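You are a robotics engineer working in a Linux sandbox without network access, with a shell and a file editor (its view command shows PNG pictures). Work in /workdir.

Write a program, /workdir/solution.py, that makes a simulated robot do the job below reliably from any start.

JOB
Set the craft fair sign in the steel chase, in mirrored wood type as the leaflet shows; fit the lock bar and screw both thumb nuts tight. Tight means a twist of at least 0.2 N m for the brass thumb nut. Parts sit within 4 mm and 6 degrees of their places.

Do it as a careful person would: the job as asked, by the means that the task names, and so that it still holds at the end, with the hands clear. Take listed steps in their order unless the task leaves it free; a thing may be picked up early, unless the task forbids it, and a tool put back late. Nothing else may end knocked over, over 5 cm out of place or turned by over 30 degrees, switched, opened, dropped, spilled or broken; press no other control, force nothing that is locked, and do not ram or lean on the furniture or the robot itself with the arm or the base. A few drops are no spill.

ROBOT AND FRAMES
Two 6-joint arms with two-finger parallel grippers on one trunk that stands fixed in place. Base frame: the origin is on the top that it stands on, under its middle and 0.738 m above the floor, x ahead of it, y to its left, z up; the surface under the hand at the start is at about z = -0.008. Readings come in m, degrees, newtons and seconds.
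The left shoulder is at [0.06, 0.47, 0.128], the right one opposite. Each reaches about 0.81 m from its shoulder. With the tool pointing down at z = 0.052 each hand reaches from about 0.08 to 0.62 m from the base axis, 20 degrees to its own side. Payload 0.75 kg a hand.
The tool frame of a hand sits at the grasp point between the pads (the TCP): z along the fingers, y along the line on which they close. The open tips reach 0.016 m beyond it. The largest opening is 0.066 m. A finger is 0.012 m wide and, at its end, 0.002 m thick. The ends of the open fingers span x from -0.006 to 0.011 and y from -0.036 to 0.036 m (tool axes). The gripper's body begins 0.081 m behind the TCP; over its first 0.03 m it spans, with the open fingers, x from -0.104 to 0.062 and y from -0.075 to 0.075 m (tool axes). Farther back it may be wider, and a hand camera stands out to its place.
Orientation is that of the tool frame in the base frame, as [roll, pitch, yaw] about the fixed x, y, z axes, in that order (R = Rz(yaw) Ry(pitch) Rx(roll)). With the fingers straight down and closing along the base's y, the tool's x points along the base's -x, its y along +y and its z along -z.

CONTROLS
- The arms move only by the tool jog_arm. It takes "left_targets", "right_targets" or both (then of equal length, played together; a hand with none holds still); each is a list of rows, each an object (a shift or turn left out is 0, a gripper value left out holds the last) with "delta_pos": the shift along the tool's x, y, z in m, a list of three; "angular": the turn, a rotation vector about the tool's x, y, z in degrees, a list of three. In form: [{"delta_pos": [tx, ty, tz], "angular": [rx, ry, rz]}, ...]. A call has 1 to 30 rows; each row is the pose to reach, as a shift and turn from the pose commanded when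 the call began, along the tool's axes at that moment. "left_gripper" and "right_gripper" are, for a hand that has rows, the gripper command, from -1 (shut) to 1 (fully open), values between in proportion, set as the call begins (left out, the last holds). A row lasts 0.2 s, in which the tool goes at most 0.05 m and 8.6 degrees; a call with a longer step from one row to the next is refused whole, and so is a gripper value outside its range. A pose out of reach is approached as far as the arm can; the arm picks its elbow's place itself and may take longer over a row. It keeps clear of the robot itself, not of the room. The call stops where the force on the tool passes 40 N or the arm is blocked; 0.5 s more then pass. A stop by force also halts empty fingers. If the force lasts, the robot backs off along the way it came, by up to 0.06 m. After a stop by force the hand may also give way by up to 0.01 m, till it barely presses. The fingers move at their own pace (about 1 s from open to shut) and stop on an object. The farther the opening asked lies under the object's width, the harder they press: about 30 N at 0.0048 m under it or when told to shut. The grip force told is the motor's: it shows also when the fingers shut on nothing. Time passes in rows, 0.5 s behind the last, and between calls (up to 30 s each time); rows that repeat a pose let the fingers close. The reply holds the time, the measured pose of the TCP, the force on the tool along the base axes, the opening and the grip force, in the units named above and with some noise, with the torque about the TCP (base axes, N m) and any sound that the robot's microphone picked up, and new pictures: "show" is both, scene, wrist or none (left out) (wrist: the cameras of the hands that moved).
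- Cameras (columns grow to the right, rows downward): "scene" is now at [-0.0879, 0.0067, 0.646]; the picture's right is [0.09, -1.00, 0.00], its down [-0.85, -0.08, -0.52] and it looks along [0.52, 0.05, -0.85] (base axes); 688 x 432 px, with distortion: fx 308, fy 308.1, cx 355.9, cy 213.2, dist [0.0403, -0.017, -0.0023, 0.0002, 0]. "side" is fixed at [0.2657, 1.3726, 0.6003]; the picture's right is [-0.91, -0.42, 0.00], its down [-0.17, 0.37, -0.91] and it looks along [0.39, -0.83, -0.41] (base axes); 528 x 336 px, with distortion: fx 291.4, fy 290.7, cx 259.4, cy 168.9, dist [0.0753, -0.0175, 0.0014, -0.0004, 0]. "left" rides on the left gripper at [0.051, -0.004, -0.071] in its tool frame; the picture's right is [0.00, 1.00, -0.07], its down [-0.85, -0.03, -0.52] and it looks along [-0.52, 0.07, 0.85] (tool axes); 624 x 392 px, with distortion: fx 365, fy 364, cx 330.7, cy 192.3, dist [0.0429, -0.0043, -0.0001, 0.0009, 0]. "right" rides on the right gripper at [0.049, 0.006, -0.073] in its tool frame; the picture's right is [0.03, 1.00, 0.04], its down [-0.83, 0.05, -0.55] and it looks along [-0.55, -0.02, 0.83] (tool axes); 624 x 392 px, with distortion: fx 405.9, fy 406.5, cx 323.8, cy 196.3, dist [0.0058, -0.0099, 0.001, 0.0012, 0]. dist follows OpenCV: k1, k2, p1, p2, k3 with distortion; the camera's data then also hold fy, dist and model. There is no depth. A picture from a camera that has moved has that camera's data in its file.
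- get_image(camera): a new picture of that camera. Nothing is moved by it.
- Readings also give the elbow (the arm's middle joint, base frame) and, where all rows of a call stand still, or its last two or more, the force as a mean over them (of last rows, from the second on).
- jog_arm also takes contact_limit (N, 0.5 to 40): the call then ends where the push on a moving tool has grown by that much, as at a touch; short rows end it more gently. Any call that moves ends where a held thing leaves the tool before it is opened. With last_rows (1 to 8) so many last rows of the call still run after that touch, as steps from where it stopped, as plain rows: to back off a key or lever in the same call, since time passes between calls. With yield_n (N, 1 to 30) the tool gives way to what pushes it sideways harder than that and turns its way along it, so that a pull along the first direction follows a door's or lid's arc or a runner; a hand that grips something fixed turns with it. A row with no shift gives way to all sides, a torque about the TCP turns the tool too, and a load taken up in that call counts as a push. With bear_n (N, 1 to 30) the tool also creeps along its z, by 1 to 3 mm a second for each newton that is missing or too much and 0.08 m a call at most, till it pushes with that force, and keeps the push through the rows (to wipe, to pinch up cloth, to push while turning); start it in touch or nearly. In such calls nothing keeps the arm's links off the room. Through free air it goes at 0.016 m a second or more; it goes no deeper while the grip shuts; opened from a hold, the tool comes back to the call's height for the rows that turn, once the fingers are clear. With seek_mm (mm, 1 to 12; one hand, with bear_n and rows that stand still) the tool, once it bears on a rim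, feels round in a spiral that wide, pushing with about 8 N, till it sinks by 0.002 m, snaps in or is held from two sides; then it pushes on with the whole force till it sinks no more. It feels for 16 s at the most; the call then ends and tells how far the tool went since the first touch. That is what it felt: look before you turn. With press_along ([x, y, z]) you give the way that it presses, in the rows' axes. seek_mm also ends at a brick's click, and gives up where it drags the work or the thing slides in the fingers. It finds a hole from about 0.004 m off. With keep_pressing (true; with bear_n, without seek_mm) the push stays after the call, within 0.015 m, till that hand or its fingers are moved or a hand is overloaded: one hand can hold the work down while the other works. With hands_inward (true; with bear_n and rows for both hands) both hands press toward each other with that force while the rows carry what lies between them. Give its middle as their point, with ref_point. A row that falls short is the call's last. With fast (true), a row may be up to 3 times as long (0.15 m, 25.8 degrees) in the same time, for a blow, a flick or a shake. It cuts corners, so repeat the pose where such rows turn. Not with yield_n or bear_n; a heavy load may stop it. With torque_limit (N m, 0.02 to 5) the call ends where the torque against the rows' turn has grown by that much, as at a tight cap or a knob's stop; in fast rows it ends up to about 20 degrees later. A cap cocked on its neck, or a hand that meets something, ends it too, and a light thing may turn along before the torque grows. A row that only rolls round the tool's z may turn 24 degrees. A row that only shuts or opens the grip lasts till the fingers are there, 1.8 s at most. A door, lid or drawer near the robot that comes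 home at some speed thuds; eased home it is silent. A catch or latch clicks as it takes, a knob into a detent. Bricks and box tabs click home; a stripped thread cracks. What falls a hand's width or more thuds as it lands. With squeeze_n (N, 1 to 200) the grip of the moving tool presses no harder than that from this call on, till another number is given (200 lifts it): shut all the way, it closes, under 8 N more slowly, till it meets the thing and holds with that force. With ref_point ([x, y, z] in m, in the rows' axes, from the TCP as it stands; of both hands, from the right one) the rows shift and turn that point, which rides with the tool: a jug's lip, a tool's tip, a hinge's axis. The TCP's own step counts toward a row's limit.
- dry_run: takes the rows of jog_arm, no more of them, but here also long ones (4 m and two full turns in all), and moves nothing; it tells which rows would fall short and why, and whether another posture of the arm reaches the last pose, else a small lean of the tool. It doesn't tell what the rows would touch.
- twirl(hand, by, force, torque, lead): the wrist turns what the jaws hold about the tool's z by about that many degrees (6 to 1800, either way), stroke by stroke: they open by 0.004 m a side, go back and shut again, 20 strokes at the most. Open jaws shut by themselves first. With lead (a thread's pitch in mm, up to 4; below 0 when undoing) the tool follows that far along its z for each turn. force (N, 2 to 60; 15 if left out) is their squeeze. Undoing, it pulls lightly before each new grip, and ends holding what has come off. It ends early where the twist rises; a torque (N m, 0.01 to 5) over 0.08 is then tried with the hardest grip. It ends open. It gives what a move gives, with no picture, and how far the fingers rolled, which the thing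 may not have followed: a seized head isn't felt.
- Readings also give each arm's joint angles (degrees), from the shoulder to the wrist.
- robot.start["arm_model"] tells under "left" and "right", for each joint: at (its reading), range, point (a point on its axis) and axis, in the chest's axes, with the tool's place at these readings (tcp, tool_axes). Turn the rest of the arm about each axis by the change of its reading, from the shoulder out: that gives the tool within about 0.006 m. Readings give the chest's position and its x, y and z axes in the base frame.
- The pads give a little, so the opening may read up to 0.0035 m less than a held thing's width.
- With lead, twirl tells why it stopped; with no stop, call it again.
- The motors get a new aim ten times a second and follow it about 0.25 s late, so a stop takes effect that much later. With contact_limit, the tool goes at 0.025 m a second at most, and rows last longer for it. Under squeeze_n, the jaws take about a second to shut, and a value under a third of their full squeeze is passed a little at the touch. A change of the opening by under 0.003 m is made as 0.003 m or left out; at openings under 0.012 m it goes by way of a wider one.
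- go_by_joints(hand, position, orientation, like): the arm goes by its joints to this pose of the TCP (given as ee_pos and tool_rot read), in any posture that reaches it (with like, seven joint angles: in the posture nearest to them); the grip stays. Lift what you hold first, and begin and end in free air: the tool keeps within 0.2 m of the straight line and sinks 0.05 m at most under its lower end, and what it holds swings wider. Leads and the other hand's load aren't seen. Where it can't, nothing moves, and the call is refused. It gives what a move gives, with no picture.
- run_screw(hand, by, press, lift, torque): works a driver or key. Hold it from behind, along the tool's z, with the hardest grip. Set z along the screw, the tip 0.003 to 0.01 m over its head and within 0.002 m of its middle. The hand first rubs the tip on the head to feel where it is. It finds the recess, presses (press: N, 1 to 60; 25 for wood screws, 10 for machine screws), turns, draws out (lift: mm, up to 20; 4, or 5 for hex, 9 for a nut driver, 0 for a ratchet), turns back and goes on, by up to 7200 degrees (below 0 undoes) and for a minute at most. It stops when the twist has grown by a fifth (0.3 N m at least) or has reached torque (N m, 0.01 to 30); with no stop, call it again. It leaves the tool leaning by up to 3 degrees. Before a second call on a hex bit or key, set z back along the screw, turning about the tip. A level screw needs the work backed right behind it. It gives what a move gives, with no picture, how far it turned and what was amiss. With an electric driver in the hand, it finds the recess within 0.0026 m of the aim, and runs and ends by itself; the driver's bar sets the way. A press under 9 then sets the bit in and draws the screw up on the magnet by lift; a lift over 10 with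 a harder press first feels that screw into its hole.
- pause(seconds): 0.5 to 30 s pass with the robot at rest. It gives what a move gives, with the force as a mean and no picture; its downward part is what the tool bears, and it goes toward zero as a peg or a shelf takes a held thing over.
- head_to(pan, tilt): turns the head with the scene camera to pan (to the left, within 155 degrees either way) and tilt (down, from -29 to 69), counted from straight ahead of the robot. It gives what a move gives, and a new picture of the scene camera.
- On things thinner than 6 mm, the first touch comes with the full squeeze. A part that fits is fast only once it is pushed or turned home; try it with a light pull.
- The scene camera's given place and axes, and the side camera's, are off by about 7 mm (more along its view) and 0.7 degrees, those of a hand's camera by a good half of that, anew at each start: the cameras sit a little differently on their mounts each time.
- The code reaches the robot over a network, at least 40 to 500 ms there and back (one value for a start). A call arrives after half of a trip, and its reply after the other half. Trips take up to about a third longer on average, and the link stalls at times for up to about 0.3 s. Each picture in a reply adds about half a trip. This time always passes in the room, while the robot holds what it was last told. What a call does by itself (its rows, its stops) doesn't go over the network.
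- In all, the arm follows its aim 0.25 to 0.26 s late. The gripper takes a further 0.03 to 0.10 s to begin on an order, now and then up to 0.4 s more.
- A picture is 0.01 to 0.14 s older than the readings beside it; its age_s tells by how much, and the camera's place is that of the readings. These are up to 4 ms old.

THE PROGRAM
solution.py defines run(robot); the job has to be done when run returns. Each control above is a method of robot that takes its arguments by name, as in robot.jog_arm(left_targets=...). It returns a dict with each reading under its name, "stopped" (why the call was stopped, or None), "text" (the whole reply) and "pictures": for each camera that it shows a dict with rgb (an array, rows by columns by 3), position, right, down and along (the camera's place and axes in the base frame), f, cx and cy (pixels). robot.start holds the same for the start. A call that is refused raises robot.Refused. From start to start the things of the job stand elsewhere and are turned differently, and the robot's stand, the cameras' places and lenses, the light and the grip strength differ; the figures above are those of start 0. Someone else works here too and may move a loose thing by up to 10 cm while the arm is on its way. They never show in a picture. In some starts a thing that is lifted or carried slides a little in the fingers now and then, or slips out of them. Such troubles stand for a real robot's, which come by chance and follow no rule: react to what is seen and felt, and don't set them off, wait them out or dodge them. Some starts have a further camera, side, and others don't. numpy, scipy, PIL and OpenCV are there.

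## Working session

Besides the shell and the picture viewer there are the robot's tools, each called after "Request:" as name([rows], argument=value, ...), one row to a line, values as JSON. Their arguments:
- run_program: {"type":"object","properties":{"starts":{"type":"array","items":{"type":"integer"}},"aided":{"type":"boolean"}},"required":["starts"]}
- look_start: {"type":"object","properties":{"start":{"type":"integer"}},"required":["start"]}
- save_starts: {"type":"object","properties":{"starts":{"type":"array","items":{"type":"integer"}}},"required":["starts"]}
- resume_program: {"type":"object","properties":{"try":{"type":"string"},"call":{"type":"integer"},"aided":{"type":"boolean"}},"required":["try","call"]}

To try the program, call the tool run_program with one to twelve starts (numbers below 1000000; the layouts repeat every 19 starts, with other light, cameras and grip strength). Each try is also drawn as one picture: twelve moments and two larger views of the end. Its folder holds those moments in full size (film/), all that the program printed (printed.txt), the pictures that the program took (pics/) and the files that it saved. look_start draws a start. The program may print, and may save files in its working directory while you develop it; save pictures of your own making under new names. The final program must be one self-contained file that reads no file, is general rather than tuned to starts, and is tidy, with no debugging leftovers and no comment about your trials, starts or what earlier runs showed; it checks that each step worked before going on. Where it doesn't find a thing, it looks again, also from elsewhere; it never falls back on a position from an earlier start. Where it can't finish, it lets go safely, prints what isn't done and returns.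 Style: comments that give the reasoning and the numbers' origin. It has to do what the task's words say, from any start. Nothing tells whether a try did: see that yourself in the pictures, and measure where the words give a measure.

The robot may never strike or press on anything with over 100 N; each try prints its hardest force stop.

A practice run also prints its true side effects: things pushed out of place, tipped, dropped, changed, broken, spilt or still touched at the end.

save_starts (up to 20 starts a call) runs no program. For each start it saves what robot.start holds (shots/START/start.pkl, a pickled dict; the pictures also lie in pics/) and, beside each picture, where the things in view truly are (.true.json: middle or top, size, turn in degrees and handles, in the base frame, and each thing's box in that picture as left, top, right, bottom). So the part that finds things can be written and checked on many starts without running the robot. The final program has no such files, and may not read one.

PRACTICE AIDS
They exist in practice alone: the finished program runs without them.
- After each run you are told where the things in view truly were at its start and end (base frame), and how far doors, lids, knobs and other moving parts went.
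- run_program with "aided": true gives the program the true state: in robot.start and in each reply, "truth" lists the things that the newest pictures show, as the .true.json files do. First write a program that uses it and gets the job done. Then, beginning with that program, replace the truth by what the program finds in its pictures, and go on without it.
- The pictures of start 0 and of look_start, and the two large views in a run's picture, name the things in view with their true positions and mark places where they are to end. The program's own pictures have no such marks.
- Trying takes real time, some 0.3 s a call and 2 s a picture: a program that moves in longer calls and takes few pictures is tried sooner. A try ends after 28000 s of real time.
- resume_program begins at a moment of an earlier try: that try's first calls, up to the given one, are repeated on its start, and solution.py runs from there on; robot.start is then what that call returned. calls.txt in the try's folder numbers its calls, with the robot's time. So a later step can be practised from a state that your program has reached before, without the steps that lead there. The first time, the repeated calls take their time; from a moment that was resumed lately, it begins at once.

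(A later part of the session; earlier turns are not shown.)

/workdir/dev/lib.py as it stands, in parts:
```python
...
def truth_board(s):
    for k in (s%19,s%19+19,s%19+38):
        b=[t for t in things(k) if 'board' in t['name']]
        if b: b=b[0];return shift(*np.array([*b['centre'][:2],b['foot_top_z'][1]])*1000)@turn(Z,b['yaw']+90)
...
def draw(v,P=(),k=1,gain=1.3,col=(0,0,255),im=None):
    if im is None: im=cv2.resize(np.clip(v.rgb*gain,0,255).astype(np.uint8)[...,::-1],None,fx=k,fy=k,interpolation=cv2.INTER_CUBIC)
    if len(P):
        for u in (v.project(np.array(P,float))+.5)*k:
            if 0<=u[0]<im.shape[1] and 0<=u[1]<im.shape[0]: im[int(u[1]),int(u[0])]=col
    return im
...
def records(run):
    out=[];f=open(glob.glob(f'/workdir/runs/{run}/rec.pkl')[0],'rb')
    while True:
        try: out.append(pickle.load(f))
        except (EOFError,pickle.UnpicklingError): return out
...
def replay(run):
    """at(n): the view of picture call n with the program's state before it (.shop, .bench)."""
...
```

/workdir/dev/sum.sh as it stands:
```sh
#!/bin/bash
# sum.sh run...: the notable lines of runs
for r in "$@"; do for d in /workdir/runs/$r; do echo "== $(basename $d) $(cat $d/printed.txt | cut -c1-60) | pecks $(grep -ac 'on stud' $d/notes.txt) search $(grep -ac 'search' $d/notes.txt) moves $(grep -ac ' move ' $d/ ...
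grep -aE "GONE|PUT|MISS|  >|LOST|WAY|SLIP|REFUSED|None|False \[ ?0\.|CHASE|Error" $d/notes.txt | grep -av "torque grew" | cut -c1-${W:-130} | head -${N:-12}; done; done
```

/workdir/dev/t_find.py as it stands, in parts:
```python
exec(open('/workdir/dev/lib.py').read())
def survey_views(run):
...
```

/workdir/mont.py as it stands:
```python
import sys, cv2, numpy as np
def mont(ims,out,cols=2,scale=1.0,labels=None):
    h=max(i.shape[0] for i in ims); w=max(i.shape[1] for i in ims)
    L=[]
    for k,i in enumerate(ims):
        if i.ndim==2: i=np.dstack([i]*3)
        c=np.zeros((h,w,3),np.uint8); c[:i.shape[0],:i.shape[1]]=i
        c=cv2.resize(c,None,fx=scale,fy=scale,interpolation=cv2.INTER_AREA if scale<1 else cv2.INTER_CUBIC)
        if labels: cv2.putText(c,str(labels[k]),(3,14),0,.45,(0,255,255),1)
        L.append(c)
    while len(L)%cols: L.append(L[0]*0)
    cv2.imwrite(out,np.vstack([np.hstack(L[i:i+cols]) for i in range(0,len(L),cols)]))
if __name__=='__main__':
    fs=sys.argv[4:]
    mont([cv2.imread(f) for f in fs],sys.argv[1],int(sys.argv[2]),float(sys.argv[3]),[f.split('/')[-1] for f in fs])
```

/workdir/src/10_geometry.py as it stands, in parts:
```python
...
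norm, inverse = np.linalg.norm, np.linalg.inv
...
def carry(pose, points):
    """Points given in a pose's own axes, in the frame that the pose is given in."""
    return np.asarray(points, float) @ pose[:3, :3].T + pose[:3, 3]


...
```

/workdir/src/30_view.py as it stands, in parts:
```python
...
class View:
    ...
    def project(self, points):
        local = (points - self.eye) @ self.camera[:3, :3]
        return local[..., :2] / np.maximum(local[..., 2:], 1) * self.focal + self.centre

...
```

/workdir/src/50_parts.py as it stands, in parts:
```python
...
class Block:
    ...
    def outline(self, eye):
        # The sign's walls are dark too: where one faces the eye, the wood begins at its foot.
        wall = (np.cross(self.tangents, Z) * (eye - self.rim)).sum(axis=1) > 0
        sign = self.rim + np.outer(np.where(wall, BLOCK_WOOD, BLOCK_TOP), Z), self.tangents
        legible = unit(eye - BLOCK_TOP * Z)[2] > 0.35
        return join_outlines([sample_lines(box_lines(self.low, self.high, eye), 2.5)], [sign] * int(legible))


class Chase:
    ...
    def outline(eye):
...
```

Request:
run_program(starts=[7,10,12,14,15,16], aided=true)

```text
start 7: the program ran to its end; ended at 1308 s after 593 calls; force stops 0; side effects: none; picture: runs/022_start7/film.png
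truly, at the start (base frame, m): steel type chase middle [0.295, 0.036, 0.022], turned -92.0 degrees; letter r block middle [0.292, -0.238, 0.017], turned -112.0 degrees; letter i block middle [0.299, 0.421, 0.017], turned 105.0 degrees; letter a block middle [0.401, -0.216, 0.017], turned -112.0 degrees; letter f block middle [0.41, 0.351, 0.017], turned -82.0 degrees; flower block middle [0.259, 0.447, 0.017], turned -69.0 degrees; letter t block middle [0.226, 0.382, 0.017], turned 46.0 degrees; letter f block middle [0.154, -0.06, 0.011], turned -91.0 degrees; letter a block middle [0.29, -0.356, 0.017], turned -85.0 degrees; letter r block middle [0.361, -0.326, 0.017], turned -106.0 degrees; letter c block middle [0.298, 0.301, 0.017], turned 88.0 degrees; lock bar middle [0.213, 0.041, 0.011], turned 92.0 degrees; brass thumb nut middle [0.416, -0.084, 0.013], turned 40.0 degrees; brass thumb nut middle [0.466, 0.125, 0.013], turned -126.0 degrees; blue work board middle [0.339, 0.035, 0.0], turned -92.0 degrees; typesetting leaflet middle [0.636, 0.023, 0.126], turned -92.0 degrees
truly, at the end (base frame, m): steel type chase middle [0.295, 0.037, 0.022], turned -92.0 degrees; letter r block middle [0.302, 0.148, 0.026], turned -92.0 degrees; letter i block middle [0.302, 0.127, 0.026], turned 88.0 degrees; letter a block middle [0.301, 0.106, 0.026], turned -92.0 degrees; letter f block middle [0.298, 0.005, 0.026], turned -92.0 degrees; flower block middle [0.3, 0.054, 0.026], turned -92.0 degrees; letter t block middle [0.299, 0.027, 0.026], turned -92.0 degrees; letter f block middle [0.301, 0.081, 0.026], turned -92.0 degrees; letter a block middle [0.298, -0.02, 0.026], turned -92.0 degrees; letter r block middle [0.297, -0.048, 0.026], turned -92.0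 degrees; letter c block middle [0.296, -0.076, 0.026], turned -92.0 degrees; lock bar middle [0.27, 0.037, 0.021], turned 88.0 degrees; brass thumb nut middle [0.266, -0.128, 0.034], turned -168.0 degrees; brass thumb nut middle [0.275, 0.203, 0.034], turned 135.0 degrees; purple t-shirt middle [0.297, -0.503, 0.026], its own corners (two of the hem, then the upper outer ends) [[0.209, -0.509, -0.005], [0.284, -0.498, -0.005], [0.34, -0.604, -0.005], [0.24, -0.426, -0.005]], the middle of its top edge [0.384, -0.532, -0.005], 21% lying open; purple two-by-three sloped brick middle [0.264, 0.35, -0.183], turned 87.0 degrees
The sign is set, the lock bar is on and both thumb nuts are tight.

start 10: the program ran to its end; ended at 1030 s after 405 calls; force stops 0; side effects: none; picture: runs/022_start10/film.png
truly, at the start (base frame, m): steel type chase middle [0.324, 0.176, 0.024], turned -94.0 degrees; letter r block middle [0.352, -0.18, 0.019], turned 86.0 degrees; letter i block middle [0.215, 0.567, 0.019], turned -150.0 degrees; letter a block middle [0.399, -0.202, 0.019], turned 158.0 degrees; letter f block middle [0.329, 0.547, 0.019], turned -79.0 degrees; flower block middle [0.327, -0.284, 0.015], turned 16.0 degrees; letter t block middle [0.234, -0.255, 0.019], turned -76.0 degrees; letter f block middle [0.271, 0.425, 0.019], turned -174.0 degrees; letter a block middle [0.213, 0.495, 0.019], turned 1.0 degrees; letter r block middle [0.308, -0.09, 0.019], turned 33.0 degrees; letter c block middle [0.207, 0.43, 0.019], turned 87.0 degrees; lock bar middle [0.175, 0.155, 0.006], turned -90.0 degrees; brass thumb nut middle [0.504, 0.108, 0.015], turned -137.0 degrees; brass thumb nut middle [0.46, -0.031, 0.015], turned -68.0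 degrees; blue work board middle [0.367, 0.158, 0.001], turned -90.0 degrees; purple t-shirt middle [0.341, -0.406, 0.028], its own corners (two of the hem, then the upper outer ends) [[0.254, -0.415, -0.004], [0.328, -0.401, -0.003], [0.387, -0.505, -0.004], [0.282, -0.331, -0.004]], the middle of its top edge [0.429, -0.432, -0.003], 21% lying open
truly, at the end (base frame, m): steel type chase middle [0.325, 0.176, 0.024], turned -94.0 degrees; letter r block middle [0.323, 0.089, 0.029], turned -94.0 degrees; letter i block middle [0.335, 0.27, 0.029], turned -94.0 degrees; letter a block middle [0.325, 0.118, 0.029], turned -94.0 degrees; letter f block middle [0.326, 0.144, 0.029], turned -94.0 degrees; flower block middle [0.33, 0.195, 0.029], turned 86.0 degrees; letter t block middle [0.328, 0.167, 0.029], turned -94.0 degrees; letter f block middle [0.332, 0.222, 0.029], turned -94.0 degrees; letter a block middle [0.334, 0.248, 0.029], turned -94.0 degrees; letter r block middle [0.337, 0.291, 0.029], turned -94.0 degrees; letter c block middle [0.321, 0.061, 0.029], turned -94.0 degrees; lock bar middle [0.248, 0.266, 0.013], turned -92.0 degrees; brass thumb nut middle [0.504, 0.108, 0.015], turned -137.0 degrees; brass thumb nut middle [0.46, -0.031, 0.015], turned -68.0 degrees; purple t-shirt middle [0.341, -0.406, 0.028], its own corners (two of the hem, then the upper outer ends) [[0.254, -0.415, -0.004], [0.328, -0.401, -0.004], [0.387, -0.505, -0.004], [0.282, -0.331, -0.004]], the middle of its top edge [0.429, -0.431, -0.003], 21% lying open; blue work board middle [0.367, 0.158, 0.001], turned -90.0 degrees
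Not done: the lock bar would not go on the studs. 0 of 10 blocks are not set, the lock bar is not on, and 2 of 2 thumb nuts are not tight.

start 12: the program ran to its end; ended at 1611 s after 603 calls; force stops 0; side effects: none; picture: runs/022_start12/film.png
truly, at the start (base frame, m): steel type chase middle [0.321, 0.029, 0.025], turned -93.0 degrees; letter r block middle [0.384, -0.285, 0.021], turned 126.0 degrees; letter a block middle [0.146, -0.143, 0.012], turned 59.0 degrees; letter f block middle [0.363, 0.422, 0.021], turned -171.0 degrees; flower block middle [0.324, -0.239, 0.021], turned 5.0 degrees; letter t block middle [0.195, 0.321, 0.021], turned 133.0 degrees; letter f block middle [0.236, -0.276, 0.021], turned -111.0 degrees; letter a block middle [0.156, 0.257, 0.009], turned -70.0 degrees; letter r block middle [0.215, -0.319, 0.021], turned 145.0 degrees; letter c block middle [0.299, 0.297, 0.021], turned 175.0 degrees; lock bar middle [0.232, 0.047, 0.015], turned 94.0 degrees; brass thumb nut middle [0.467, -0.058, 0.017], turned 144.0 degrees; brass thumb nut middle [0.452, 0.07, 0.017], turned 51.0 degrees; blue work board middle [0.353, 0.05, 0.004], turned -92.0 degrees; typesetting leaflet middle [0.648, 0.042, 0.13], turned -91.0 degrees; purple t-shirt middle [0.308, -0.513, 0.03], its own corners (two of the hem, then the upper outer ends) [[0.221, -0.519, -0.001], [0.295, -0.508, -0.001], [0.351, -0.614, -0.001], [0.251, -0.437, -0.001]], the middle of its top edge [0.395, -0.542, 0.0], 21% lying open
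truly, at the end (base frame, m): steel type chase middle [0.321, 0.029, 0.025], turned -93.0 degrees; letter r block middle [0.33, 0.138, 0.03], turned -93.0 degrees; letter i block middle [0.33, 0.118, 0.03], turned 87.0 degrees; letter a block middle [0.323, -0.028, 0.03], turned -93.0 degrees; letter f block middle [0.327, 0.073, 0.03], turned -93.0 degrees; flower block middle [0.326, 0.047, 0.03], turned 87.0 degrees; letter t block middle [0.325, 0.02, 0.03], turned -93.0 degrees; letter f block middle [0.324, -0.002, 0.03], turned -93.0 degrees; letter a block middle [0.329, 0.097, 0.03], turned -93.0 degrees; letter r block middle [0.321, -0.055, 0.03], turned -93.0 degrees; letter c block middle [0.32, -0.081, 0.03], turned -93.0 degrees; lock bar middle [0.297, 0.03, 0.025], turned 88.0 degrees; brass thumb nut middle [0.29, -0.133, 0.038], turned -166.0 degrees; brass thumb nut middle [0.304, 0.192, 0.038], turned -71.0 degrees; purple t-shirt middle [0.308, -0.513, 0.03], its own corners (two of the hem, then the upper outer ends) [[0.221, -0.519, -0.001], [0.295, -0.508, -0.001], [0.351, -0.614, -0.001], [0.251, -0.437, -0.001]], the middle of its top edge [0.395, -0.542, 0.0], 21% lying open; blue work board middle [0.353, 0.05, 0.004], turned -92.0 degrees
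The sign is set, the lock bar is on and both thumb nuts are tight.

start 14: the program ran to its end; ended at 1397 s after 542 calls; force stops 0; side effects: none; picture: runs/022_start14/film.png
truly, at the start (base frame, m): steel type chase middle [0.32, 0.204, 0.026], turned -85.0 degrees; letter r block middle [0.177, 0.591, 0.021], turned -33.0 degrees; letter i block middle [0.257, 0.446, 0.021], turned -149.0 degrees; letter a block middle [0.41, -0.169, 0.021], turned -132.0 degrees; letter f block middle [0.289, 0.527, 0.021], turned -56.0 degrees; flower block middle [0.294, -0.201, 0.021], turned -111.0 degrees; letter t block middle [0.214, 0.525, 0.021], turned 28.0 degrees; letter f block middle [0.167, -0.198, 0.009], turned -15.0 degrees; letter a block middle [0.229, 0.58, 0.021], turned -12.0 degrees; letter r block middle [0.221, -0.181, 0.021], turned -21.0 degrees; letter c block middle [0.41, -0.018, 0.021], turned 38.0 degrees; lock bar middle [0.227, 0.192, 0.016], turned 88.0 degrees; brass thumb nut middle [0.431, 0.255, 0.018], turned -174.0 degrees; brass thumb nut middle [0.435, 0.077, 0.018], turned -172.0 degrees; purple t-shirt middle [0.34, -0.361, 0.03], its own corners (two of the hem, then the upper outer ends) [[0.253, -0.372, -0.001], [0.326, -0.356, -0.001], [0.389, -0.459, -0.001], [0.278, -0.288, -0.001]], the middle of its top edge [0.428, -0.384, 0.0], 21% lying open; blue work board middle [0.35, 0.203, 0.004], turned -88.0 degrees
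truly, at the end (base frame, m): steel type chase middle [0.32, 0.204, 0.026], turned -86.0 degrees; letter r block middle [0.315, 0.317, 0.031], turned -86.0 degrees; letter i block middle [0.316, 0.297, 0.031], turned -86.0 degrees; letter a block middle [0.328, 0.147, 0.031], turned -86.0 degrees; letter f block middle [0.32, 0.25, 0.031], turned -86.0 degrees; flower block middle [0.322, 0.223, 0.031], turned 94.0 degrees; letter t block middle [0.324, 0.195, 0.031], turned -86.0 degrees; letter f block middle [0.326, 0.173, 0.031], turned -86.0 degrees; letter a block middle [0.318, 0.275, 0.031], turned -86.0 degrees; letter r block middle [0.33, 0.119, 0.031], turned -86.0 degrees; letter c block middle [0.333, 0.091, 0.031], turned -85.0 degrees; lock bar middle [0.294, 0.202, 0.026], turned 95.0 degrees; brass thumb nut middle [0.281, 0.37, 0.039], turned -176.0 degrees; brass thumb nut middle [0.307, 0.035, 0.039], turned 34.0 degrees; purple t-shirt middle [0.34, -0.361, 0.03], its own corners (two of the hem, then the upper outer ends) [[0.253, -0.372, -0.001], [0.326, -0.356, -0.001], [0.389, -0.459, -0.001], [0.278, -0.288, -0.001]], the middle of its top edge [0.428, -0.384, 0.0], 21% lying open; blue work board middle [0.35, 0.204, 0.004], turned -88.0 degrees
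The sign is set, the lock bar is on and both thumb nuts are tight.

start 15: the program ran to its end; ended at 1101 s after 416 calls; force stops 0; side effects: none; picture: runs/022_start15/film.png
truly, at the start (base frame, m): steel type chase middle [0.327, 0.199, 0.026], turned -89.0 degrees; letter r block middle [0.178, -0.186, 0.01], turned 105.0 degrees; letter i block middle [0.183, 0.595, 0.016], turned -61.0 degrees; letter a block middle [0.274, 0.579, 0.022], turned -46.0 degrees; letter f block middle [0.331, 0.458, 0.022], turned 157.0 degrees; flower block middle [0.376, -0.034, 0.022], turned -146.0 degrees; letter t block middle [0.366, 0.59, 0.022], turned 95.0 degrees; letter f block middle [0.368, -0.204, 0.022], turned 24.0 degrees; letter a block middle [0.227, 0.516, 0.022], turned 9.0 degrees; letter r block middle [0.283, -0.256, 0.012], turned 39.0 degrees; letter c block middle [0.334, -0.136, 0.022], turned -86.0 degrees; lock bar middle [0.236, 0.198, 0.016], turned 92.0 degrees; brass thumb nut middle [0.509, 0.36, 0.018], turned 115.0 degrees; brass thumb nut middle [0.477, 0.235, 0.018], turned -116.0 degrees; purple t-shirt middle [0.352, -0.365, 0.031], its own corners (two of the hem, then the upper outer ends) [[0.265, -0.375, 0.0], [0.339, -0.36, 0.0], [0.4, -0.463, 0.0], [0.292, -0.291, 0.0]], the middle of its top edge [0.441, -0.389, 0.0], 21% lying open; blue work board middle [0.371, 0.2, 0.005], turned -89.0 degrees
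truly, at the end (base frame, m): steel type chase middle [0.327, 0.199, 0.026], turned -89.0 degrees; letter r block middle [0.33, 0.309, 0.031], turned -89.0 degrees; letter i block middle [0.33, 0.289, 0.031], turned 91.0 degrees; letter a block middle [0.332, 0.144, 0.031], turned -89.0 degrees; letter f block middle [0.331, 0.244, 0.031], turned -89.0 degrees; flower block middle [0.331, 0.217, 0.031], turned 91.0 degrees; letter t block middle [0.331, 0.19, 0.031], turned -89.0 degrees; letter f block middle [0.332, 0.168, 0.031], turned -89.0 degrees; letter a block middle [0.33, 0.268, 0.031], turned -89.0 degrees; letter r block middle [0.332, 0.116, 0.031], turned -89.0 degrees; letter c block middle [0.334, -0.136, 0.022], turned -86.0 degrees; lock bar middle [0.236, 0.198, 0.016], turned 92.0 degrees; brass thumb nut middle [0.509, 0.36, 0.018], turned 115.0 degrees; brass thumb nut middle [0.477, 0.235, 0.018], turned -116.0 degrees; purple t-shirt middle [0.352, -0.365, 0.03], its own corners (two of the hem, then the upper outer ends) [[0.265, -0.375, 0.0], [0.339, -0.36, 0.0], [0.4, -0.463, 0.0], [0.292, -0.291, 0.0]], the middle of its top edge [0.44, -0.389, 0.0], 21% lying open; blue work board middle [0.371, 0.2, 0.005], turned -89.0 degrees
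Not done: the type would not go into the chase. 1 of 10 blocks are not set, the lock bar is not on, and 2 of 2 thumb nuts are not tight.

start 16: the program ran to its end; ended at 1202 s after 507 calls; force stops 0; side effects: none; picture: runs/022_start16/film.png
truly, at the start (base frame, m): steel type chase middle [0.322, 0.145, 0.027], turned -95.0 degrees; letter r block middle [0.285, 0.362, 0.023], turned 115.0 degrees; letter i block middle [0.22, 0.422, 0.023], turned -34.0 degrees; letter a block middle [0.272, -0.164, 0.023], turned 160.0 degrees; letter f block middle [0.435, 0.456, 0.023], turned 110.0 degrees; flower block middle [0.39, -0.131, 0.023], turned 72.0 degrees; letter t block middle [0.273, -0.237, 0.023], turned -118.0 degrees; letter f block middle [0.35, -0.248, 0.023], turned -121.0 degrees; letter a block middle [0.339, 0.532, 0.023], turned 38.0 degrees; letter r block middle [0.154, -0.065, 0.013], turned -133.0 degrees; letter c block middle [0.226, 0.512, 0.023], turned 147.0 degrees; lock bar middle [0.231, 0.136, 0.017], turned 85.0 degrees; brass thumb nut middle [0.427, 0.184, 0.019], turned 76.0 degrees; brass thumb nut middle [0.456, -0.023, 0.019], turned -151.0 degrees; blue work board middle [0.353, 0.144, 0.006], turned -92.0 degrees; purple t-shirt middle [0.31, -0.419, 0.032], its own corners (two of the hem, then the upper outer ends) [[0.222, -0.425, 0.001], [0.297, -0.413, 0.001], [0.353, -0.519, 0.001], [0.253, -0.342, 0.001]], the middle of its top edge [0.397, -0.447, 0.002], 21% lying open
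truly, at the end (base frame, m): steel type chase middle [0.322, 0.146, 0.027], turned -95.0 degrees; letter r block middle [0.335, 0.252, 0.032], turned -95.0 degrees; letter i block middle [0.334, 0.233, 0.032], turned 85.0 degrees; letter a block middle [0.322, 0.092, 0.032], turned -95.0 degrees; letter f block middle [0.33, 0.188, 0.032], turned -95.0 degrees; flower block middle [0.328, 0.163, 0.032], turned 85.0 degrees; letter t block middle [0.326, 0.137, 0.032], turned -95.0 degrees; letter f block middle [0.324, 0.115, 0.032], turned -95.0 degrees; letter a block middle [0.332, 0.212, 0.032], turned -95.0 degrees; letter r block middle [0.32, 0.065, 0.032], turned -95.0 degrees; letter c block middle [0.318, 0.039, 0.032], turned -95.0 degrees; lock bar middle [0.298, 0.148, 0.027], turned 85.0 degrees; brass thumb nut middle [0.312, 0.306, 0.04], turned 60.0 degrees; brass thumb nut middle [0.286, -0.011, 0.04], turned 15.0 degrees; purple t-shirt middle [0.31, -0.419, 0.032], its own corners (two of the hem, then the upper outer ends) [[0.222, -0.425, 0.001], [0.297, -0.413, 0.001], [0.353, -0.519, 0.001], [0.253, -0.342, 0.001]], the middle of its top edge [0.397, -0.447, 0.002], 21% lying open; blue work board middle [0.354, 0.145, 0.006], turned -92.0 degrees
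The sign is set, the lock bar is on and both thumb nuts are tight.
```

```bash
cd /workdir; N=8 dev/sum.sh '022_*'; awk '/inspected/{p=1} p' runs/022_start10/notes.txt | grep -av "unread\|chase\|inspected" | head -24 | cut -c1-120;  grep -a " move " runs/022_start15/notes.txt | cut -c1-90 | sed -n '1,14p;$p'
```

```text
== 022_start10 Not done: the lock bar would not go on the studs. 0 of 10 bl | pecks 0 search 9 moves 21 strokes 0 | 
306   end None None
340   GONE
376   end None None
377   end None None
== 022_start12 The sign is set, the lock bar is on and both thumb nuts are  | pecks 6 search 6 moves 21 strokes 14 | / 0.16 0.22 0.16 0.01 0.19 0.37 0.43 / / 0.23 0.25 0.35 0.28 0.25 0.22 0.17 0.14 0.18 0.00 0.19 0.37 0.30 0.31 0.17 0.22 0.09 0.01 0.23 0.32 0.38 0.30 0.27 0.12 0.01 
131   GONE
206   placed False [ 0.04 -0.3  -4.66 13.36  1.97  0.  ]
== 022_start14 The sign is set, the lock bar is on and both thumb nuts are  | pecks 3 search 1 moves 23 strokes 16 | / 0.09 0.18 0.37 0.44 / 0.07 0.01 0.19 0.36 0.39 0.47 
208   GONE
== 022_start15 Not done: the type would not go into the chase. 1 of 10 bloc | pecks 0 search 33 moves 45 strokes 0 | 
86   held None None
86   PUT AWAY [12.200000000000001]
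299   GONE
303   GONE
307   GONE
311   GONE
315   GONE
319   GONE
== 022_start16 The sign is set, the lock bar is on and both thumb nuts are  | pecks 4 search 1 moves 19 strokes 14 | / 0.10 0.27 0.27 0.38 0.40 0.43 / / 0.16 0.09 0.24 0.34 0.38 0.49 
== 022_start7 The sign is set, the lock bar is on and both thumb nuts are  | pecks 12 search 0 moves 18 strokes 18 | / 0.46 / 0.17 0.04 0.21 0.36 0.36 0.40 0.30 0.20 0.23 0.31 0.14 0.11 0.11 0.28 0.45 
338   CHASE [0.65 1.21 0.22] 0.64
422   CHASE [ 0.25 -4.42 -1.06] 0.75
281 move lock bar [-191.   -3.   -1.] 90 left False [56. 44.  9.] tilt 0 38
285   down [-0.39  0.24  0.46]
286   shut -0.7 [0.22 1.24 0.57] 27.1
289   held [ 0.08  0.85  7.72 -3.39 -1.78 -0.05] 0.97
293   placed True [-11.71   6.09 -12.31  -0.42  51.5    0.65]
305   end [-5.38 -4.61  2.13 -0.85  1.54  0.8 ] 0.63
306   end None None
316 search [-38. -66.   0.]
318 search [ -16. -114.    0.]
320 search [-98. -66.   0.]
320 move lock bar [-147.   -2.   11.] 90 left False [-130.    0.    9.] tilt 0 38
324   down [-0.89  0.31  0.73]
325   shut -0.7 [-0.88  0.5   0.05] 26.6
328   held [ 0.16  0.64  8.2  -3.3  -0.99 -0.03] 0.99
332   placed True [-0.3   3.91  4.81 -0.05 40.42  0.84]
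338 move lock bar [-137.   19.   23.] 11 left False [-125.   15.    0.] tilt 11 0
340   GONE
348 search [-38. -68.   0.]
350 search [ -18. -116.    0.]
352 search [-96. -74.   0.]
352 move lock bar [-146.    6.   11.] 90 left False [56. 44.  9.] tilt 0 38
356   down [-0.82  0.21  0.61]
357   shut -0.7 [-0.41  0.4   0.62] 27.2
360   held [ 0.13  0.66  8.87 -3.32 -2.23  0.01] 0.98
42 move letter R [-198. -383.   -1.] 0 right False [-140. -222.    0.] tilt 0 0
54 move letter R [-140. -223.   11.] 0 left True [-40. 110.   9.] tilt 0 0
77 move letter I [-183.  397.    4.] 25 left False [-66. 326.   0.] tilt 15 20
93 move letter I [-68. 325.  11.] 0 left True [-39.  91.   9.] tilt 0 0
109 move letter A [-140.  318.   11.] 0 left True [-39.  70.   9.] tilt 0 0
125 move letter F [-36. 258.  11.] 0 left True [-40.  46.   9.] tilt 0 0
142 move flower [   1. -233.   11.] 0 right False [-125. -222.    0.] tilt 0 0
156 move flower [-126. -223.   11.] 0 left True [-39.  19.   9.] tilt 0 0
174 move letter T [  1. 390.  11.] 0 left True [-39.  -8.   9.] tilt 0 0
189 move letter F [  -9. -404.   11.] 0 right False [-140. -222.    0.] tilt 0 0
202 move letter F [-141. -223.   11.] 0 left True [-40. -31.   9.] tilt 0 0
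221 move letter A [-91. 380.  11.] 0 left True [-39. -55.   9.] tilt 0 0
243 move letter R [ -94. -455.    1.] 90 right False [-137. -212.   13.] tilt 0 0
265 move letter R [-142. -227.   13.] 90 right False [-141. -277.    6.] tilt 25 38
413 move letter C [ -42. -335.   11.] 0 right True [ -40. -109.    9.] tilt 20 20
```

```bash
cd /workdir && cat > dev/ov.py <<'E'
# ov.py run cols scale n...: pictures with the outlines of all parts as known AFTER the call
exec(open('/workdir/dev/lib.py').read())
NOTES=False
at=replay(sys.argv[1]);ims=[];lab=[]
for n in map(int,sys.argv[4:]):
    n=max(c for c in at.calls if c<=n);v=at(n);im=draw(v)
    for p in at.shop(n,n+1).bench.parts:
        for u in v.project(p.outline(v)[0]): cv2.circle(im,(int(u[0]+.5),int(u[1]+.5)),1,(0,255,0),-1)
    ims.append(im);lab.append(f'{n} {v.h} {v.ok}')
mont(ims,'v/a.png',int(sys.argv[2]),float(sys.argv[3]),lab)
E
cat > dev/tr.py <<'E'
# tr.py run name first last: true poses in the board's frame
exec(open('/workdir/dev/lib.py').read())
R=records(sys.argv[1]);I=inverse(truth_board(int(sys.argv[1].split('start')[1])));last=None
b=[t for _,_,r in R if isinstance(r,dict) for t in r.get('truth') or [] if 'board' in t['name']][0];I[2,3]=-1000*b['foot_top_z'][1]
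for n,(_,_,r) in enumerate(R):
    if int(sys.argv[3])<=n<=int(sys.argv[4]) and isinstance(r,dict) and r['pictures']:
        s=' | '.join(f"{carry(I,1000*np.array(t['centre'])).round(1)} yaw {t.get('yaw')} tilt {t.get('tilt')}" for t in r.get('truth') or [] if sys.argv[2] in t['name'])
        if s and s!=last: print(n,s);last=s
E
python3 dev/tr.py 022_start10 'lock bar' 280 380; python3 dev/ov.py 022_start10 3 0.7 283 289 293 305 328 332
```

```text
281 [-192.   -3.   -1.] yaw -90.0 tilt 90
289 [-143.   -2.   60.] yaw -89.0 tilt 52
293 [-147.   -2.   11.] yaw -91.0 tilt 90
328 [-143.   10.   59.] yaw -90.0 tilt 54
332 [-146.    9.   11.] yaw -91.0 tilt 90
360 [-130.   73.   58.] yaw -90.0 tilt 53
364 [-133.   73.   11.] yaw -91.0 tilt 90
```

View /workdir/v/a.png

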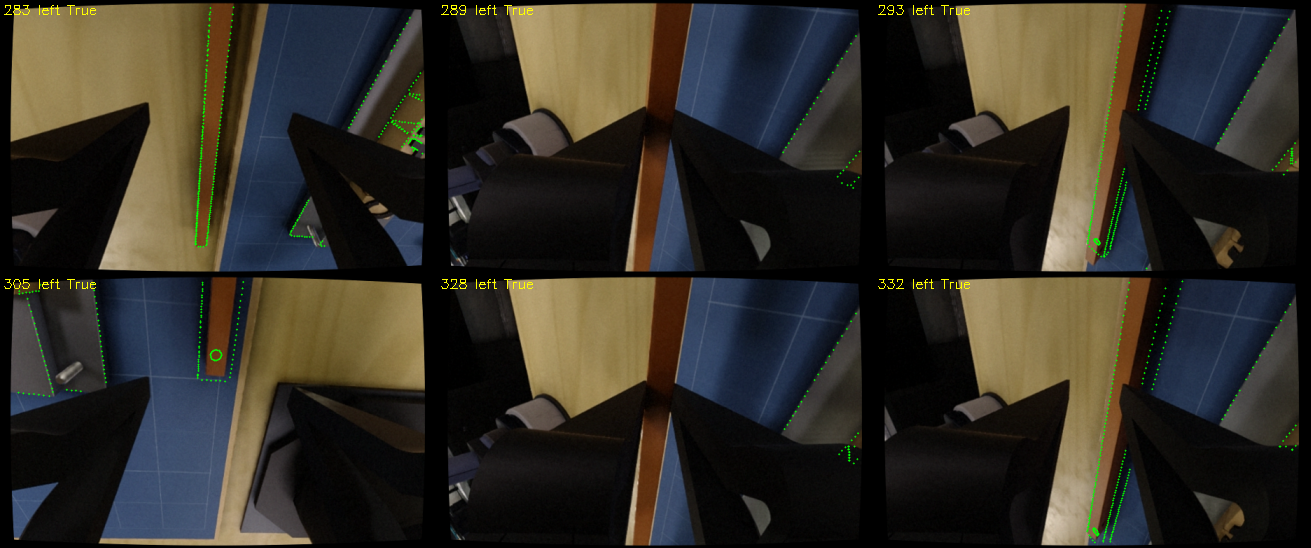

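```bash
cd /workdir && awk '$1>=77 && $1<=93 || $1>=243 && $1<=304' runs/022_start15/notes.txt | grep -av "unread\|chase" | cut -c1-110; python3 dev/tr.py 022_start15 'letter i' 77 95; python3 dev/ov.py 022_start15 3 0.7 79 86 299
```

```text
77 move letter I [-183.  397.    4.] 25 left False [-66. 326.   0.] tilt 15 20
81   down [-1.08 -1.19 -0.24]
83   shut -1.0 [ 0.19  0.58 -0.25] 32.8
86   held None None
86   PUT AWAY [12.200000000000001]
93 search [-62. 328.   0.]
93 move letter I [-68. 325.  11.] 0 left True [-39.  91.   9.] tilt 0 0
243 move letter R [ -94. -455.    1.] 90 right False [-137. -212.   13.] tilt 0 0
247   down [-0.52 -0.41 -0.63]
248   shut -1.0 [-0.81 -0.12 -0.83] 32.7
251   held [-3.39  0.17  2.7   0.86 -1.75 -0.  ] 0.72
255   placed False [-0.    0.01 -0.91 -1.91 -0.31 -0.  ]
257 search [-138. -224.    0.]
259 search [-178. -216.    0.]
265 move letter R [-142. -227.   13.] 90 right False [-141. -277.    6.] tilt 25 38
269   down [-0.84  0.04 -0.63]
270   shut -1.1 [-1.05 -0.34 -1.15] 32.7
273   held [-0.73  1.88 -1.07  0.08  1.16  0.21] 0.84
277   placed False [  1.21  -4.72  -5.87 -25.29  -6.5   -0.  ]
279 search [-142. -270.    0.]
279 move letter R [-141. -274.   11.] 0 left True [-40. -82.   9.] tilt 0 0
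284   down [-0.28  1.78 -2.11]
286   shut -1.1 [-0.11  0.46 -4.82] 33.4
289   held [ 0.25 -0.08 -4.65  0.12 -0.56 -0.05] 0.81
292   low [-4.01 -2.82  2.21]
293   home [-0.02 -0.42  3.02] [-7.1, 7.0, 0.0]
296   placed True [-0.21 -0.47  0.   -0.    0.    0.36]
296   off 8 [-0.25 -0.44 -0.    0.05] [-0.43 -0.41  0.    0.03] [-0.24 -0.65  0.    0.31]
296 move letter C [ -42. -335.   11.] 0 right True [ -40. -109.    9.] tilt 20 20
299   GONE
301 search [ -42. -338.    0.]
301 move letter C [ -42. -335.   11.] 0 right True [ -40. -109.    9.] tilt 20 20
303   GONE
77 [-181.1  398.2    5. ] yaw -60.0 tilt 29
86 [-66.3 325.2  64. ] yaw -57.0 tilt 0
93 [-67.3 325.2  11. ] yaw -57.0 tilt 0
```

View /workdir/v/a.png

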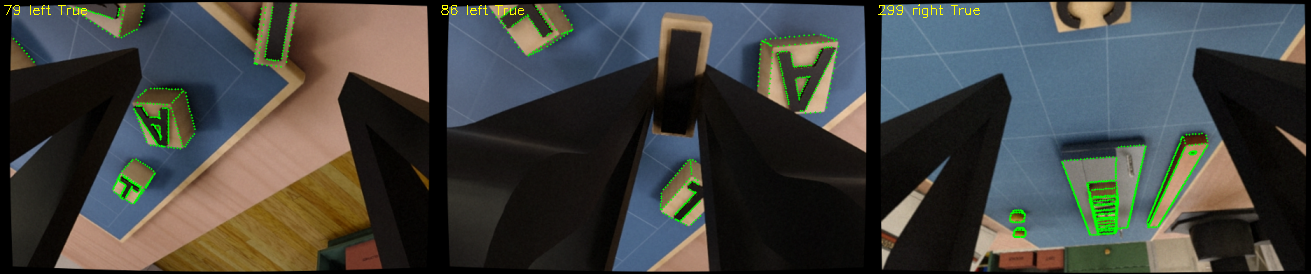

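```bash
cd /workdir && awk '/inspected/{p=1} p' runs/022_start7/notes.txt | grep -a "stud\|CHASE\|move\|placed" | cut -c1-80 | paste - - ; echo; awk '$1>=560' runs/022_start12/notes.txt | grep -a "twist\|nut\|stroke" | cut -c1-70 | paste - - -; python3 dev/tr.py 022_start12 'nut' 555 603
```

```text
256 move letter F [-41. -31.  20.] 0 right True [-40. -31.   9.] tilt 0 0	267   placed True [-0.14 -0.28 -0.   -0.   -0.   -0.02]
273 move letter T [-41.  -9.  20.] 0 right True [-40.  -9.   9.] tilt 0 0	282   placed True [-0.   -1.53 -0.   -0.   -0.    0.04]
308   over stud [-0.3  -0.24  1.23] [ 0.14 -0.08  2.7 ]	309   on stud [-0.71 -0.11 -5.61] [-0.16  0.66 -5.21]
316 move thumb nut [125.  93.   8.] 0 left True [-69. 165.  27.] tilt 0 0	329   over stud [ 0.15 -0.2   2.28]
330   on stud [-0.27 -0.38 -3.3 ]	334   placed True [ -0.25  -0.06   1.05   0.25   0.07 -10.15]
338   CHASE [0.65 1.21 0.22] 0.64	409 move thumb nut [  80. -117.    8.] 0 right True [ -66. -165.   27.] tilt 0 0
422   CHASE [ 0.25 -4.42 -1.06] 0.75	429   over stud [-0.17 -0.3   2.55]
430   on stud [0.92 0.93 0.16]	435   over stud [-0.08 -0.32  0.87]
436   on stud [0.5  0.85 0.77]	439   over stud [0.15 0.28 2.84]
440   on stud [0.47 1.45 0.92]	447   over stud [0.6  0.66 2.17]
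448   on stud [0.49 1.22 0.67]	455   over stud [-0.59  0.52  1.02]
456   on stud [-0.47  0.88  0.73]	460   over stud [ 0.74 -0.14  3.14]
461   on stud [ 0.6  -0.09  0.92]	467   over stud [-0.56  0.67  2.71]
468   on stud [-0.34  0.71  1.22]	475   over stud [ 0.44 -0.32  2.78]
476   on stud [ 0.14 -0.53  0.77]	479   over stud [1.33 0.5  2.76]
480   on stud [1.12 0.22 0.95]	483   over stud [-0.99  0.29  2.48]
484   on stud [-0.14 -0.15 -2.73]	488   placed True [-0.06  0.18  1.46  0.05 -0.04 90.1 ]

561   twist 0.23 lag 0.39 [ 0.07 -0.05] 22.30	562   twist 0.25 lag 0.52 [0.38 0.06] 22.30	563   twist 0.35 lag 0.59 [ 0.68 -0.05] 22.40
564   twist 0.28 lag 0.57 [ 0.95 -0.11] 22.80	565   twist 0.25 lag 0.52 [ 1.1  -0.19] 23.00	566   twist 0.22 lag 0.45 [ 1.01 -0.39] 23.20
567   twist 0.17 lag 0.36 [ 0.79 -0.6 ] 23.00	568   twist 0.14 lag 0.32 [ 0.66 -0.77] 22.70	569   twist 0.18 lag 0.32 [ 0.51 -0.93] 22.30
572   nut [-0.08 -0.1 ] 0.38 0.53	576   twist 0.00 lag 0.20 [-0.43 -0.13] 22.60	577   twist 0.19 lag 0.39 [-0.77 -0.02] 22.20
578   twist 0.37 lag 0.57 [-0.59  0.1 ] 22.30	579   twist 0.30 lag 0.55 [-0.64  0.23] 22.70	580   twist 0.31 lag 0.54 [-0.69  0.38] 23.00
581   twist 0.17 lag 0.42 [-1.18  0.37] 23.20	582   twist 0.22 lag 0.42 [-1.51  0.61] 23.20	583   twist 0.09 lag 0.34 [-1.85  0.93] 22.80
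586   nut [ 0.01 -0.04] 0.64 0.36	591   twist 0.01 lag 0.23 [-0.12 -0.02] 22.60	592   twist 0.23 lag 0.39 [-0.32 -0.11] 22.30
593   twist 0.32 lag 0.54 [-0.88 -0.17] 22.30	594   twist 0.38 lag 0.61 [-1.02 -0.1 ] 22.60	595   twist 0.30 lag 0.52 [-0.89  0.01] 23.00
596   twist 0.27 lag 0.47 [-0.85  0.03] 23.20	597   twist 0.12 lag 0.40 [-1.38  0.25] 23.20	598   twist 0.01 lag 0.30 [-1.93  0.52] 22.80
572 [ -56.6 -184.1   28. ] yaw -164.0 tilt 0 | [-53.9 140.2  28. ] yaw -71.0 tilt 0
586 [ -56.6 -185.1   28. ] yaw -165.0 tilt 0 | [-53.9 140.2  28. ] yaw -71.0 tilt 0
```

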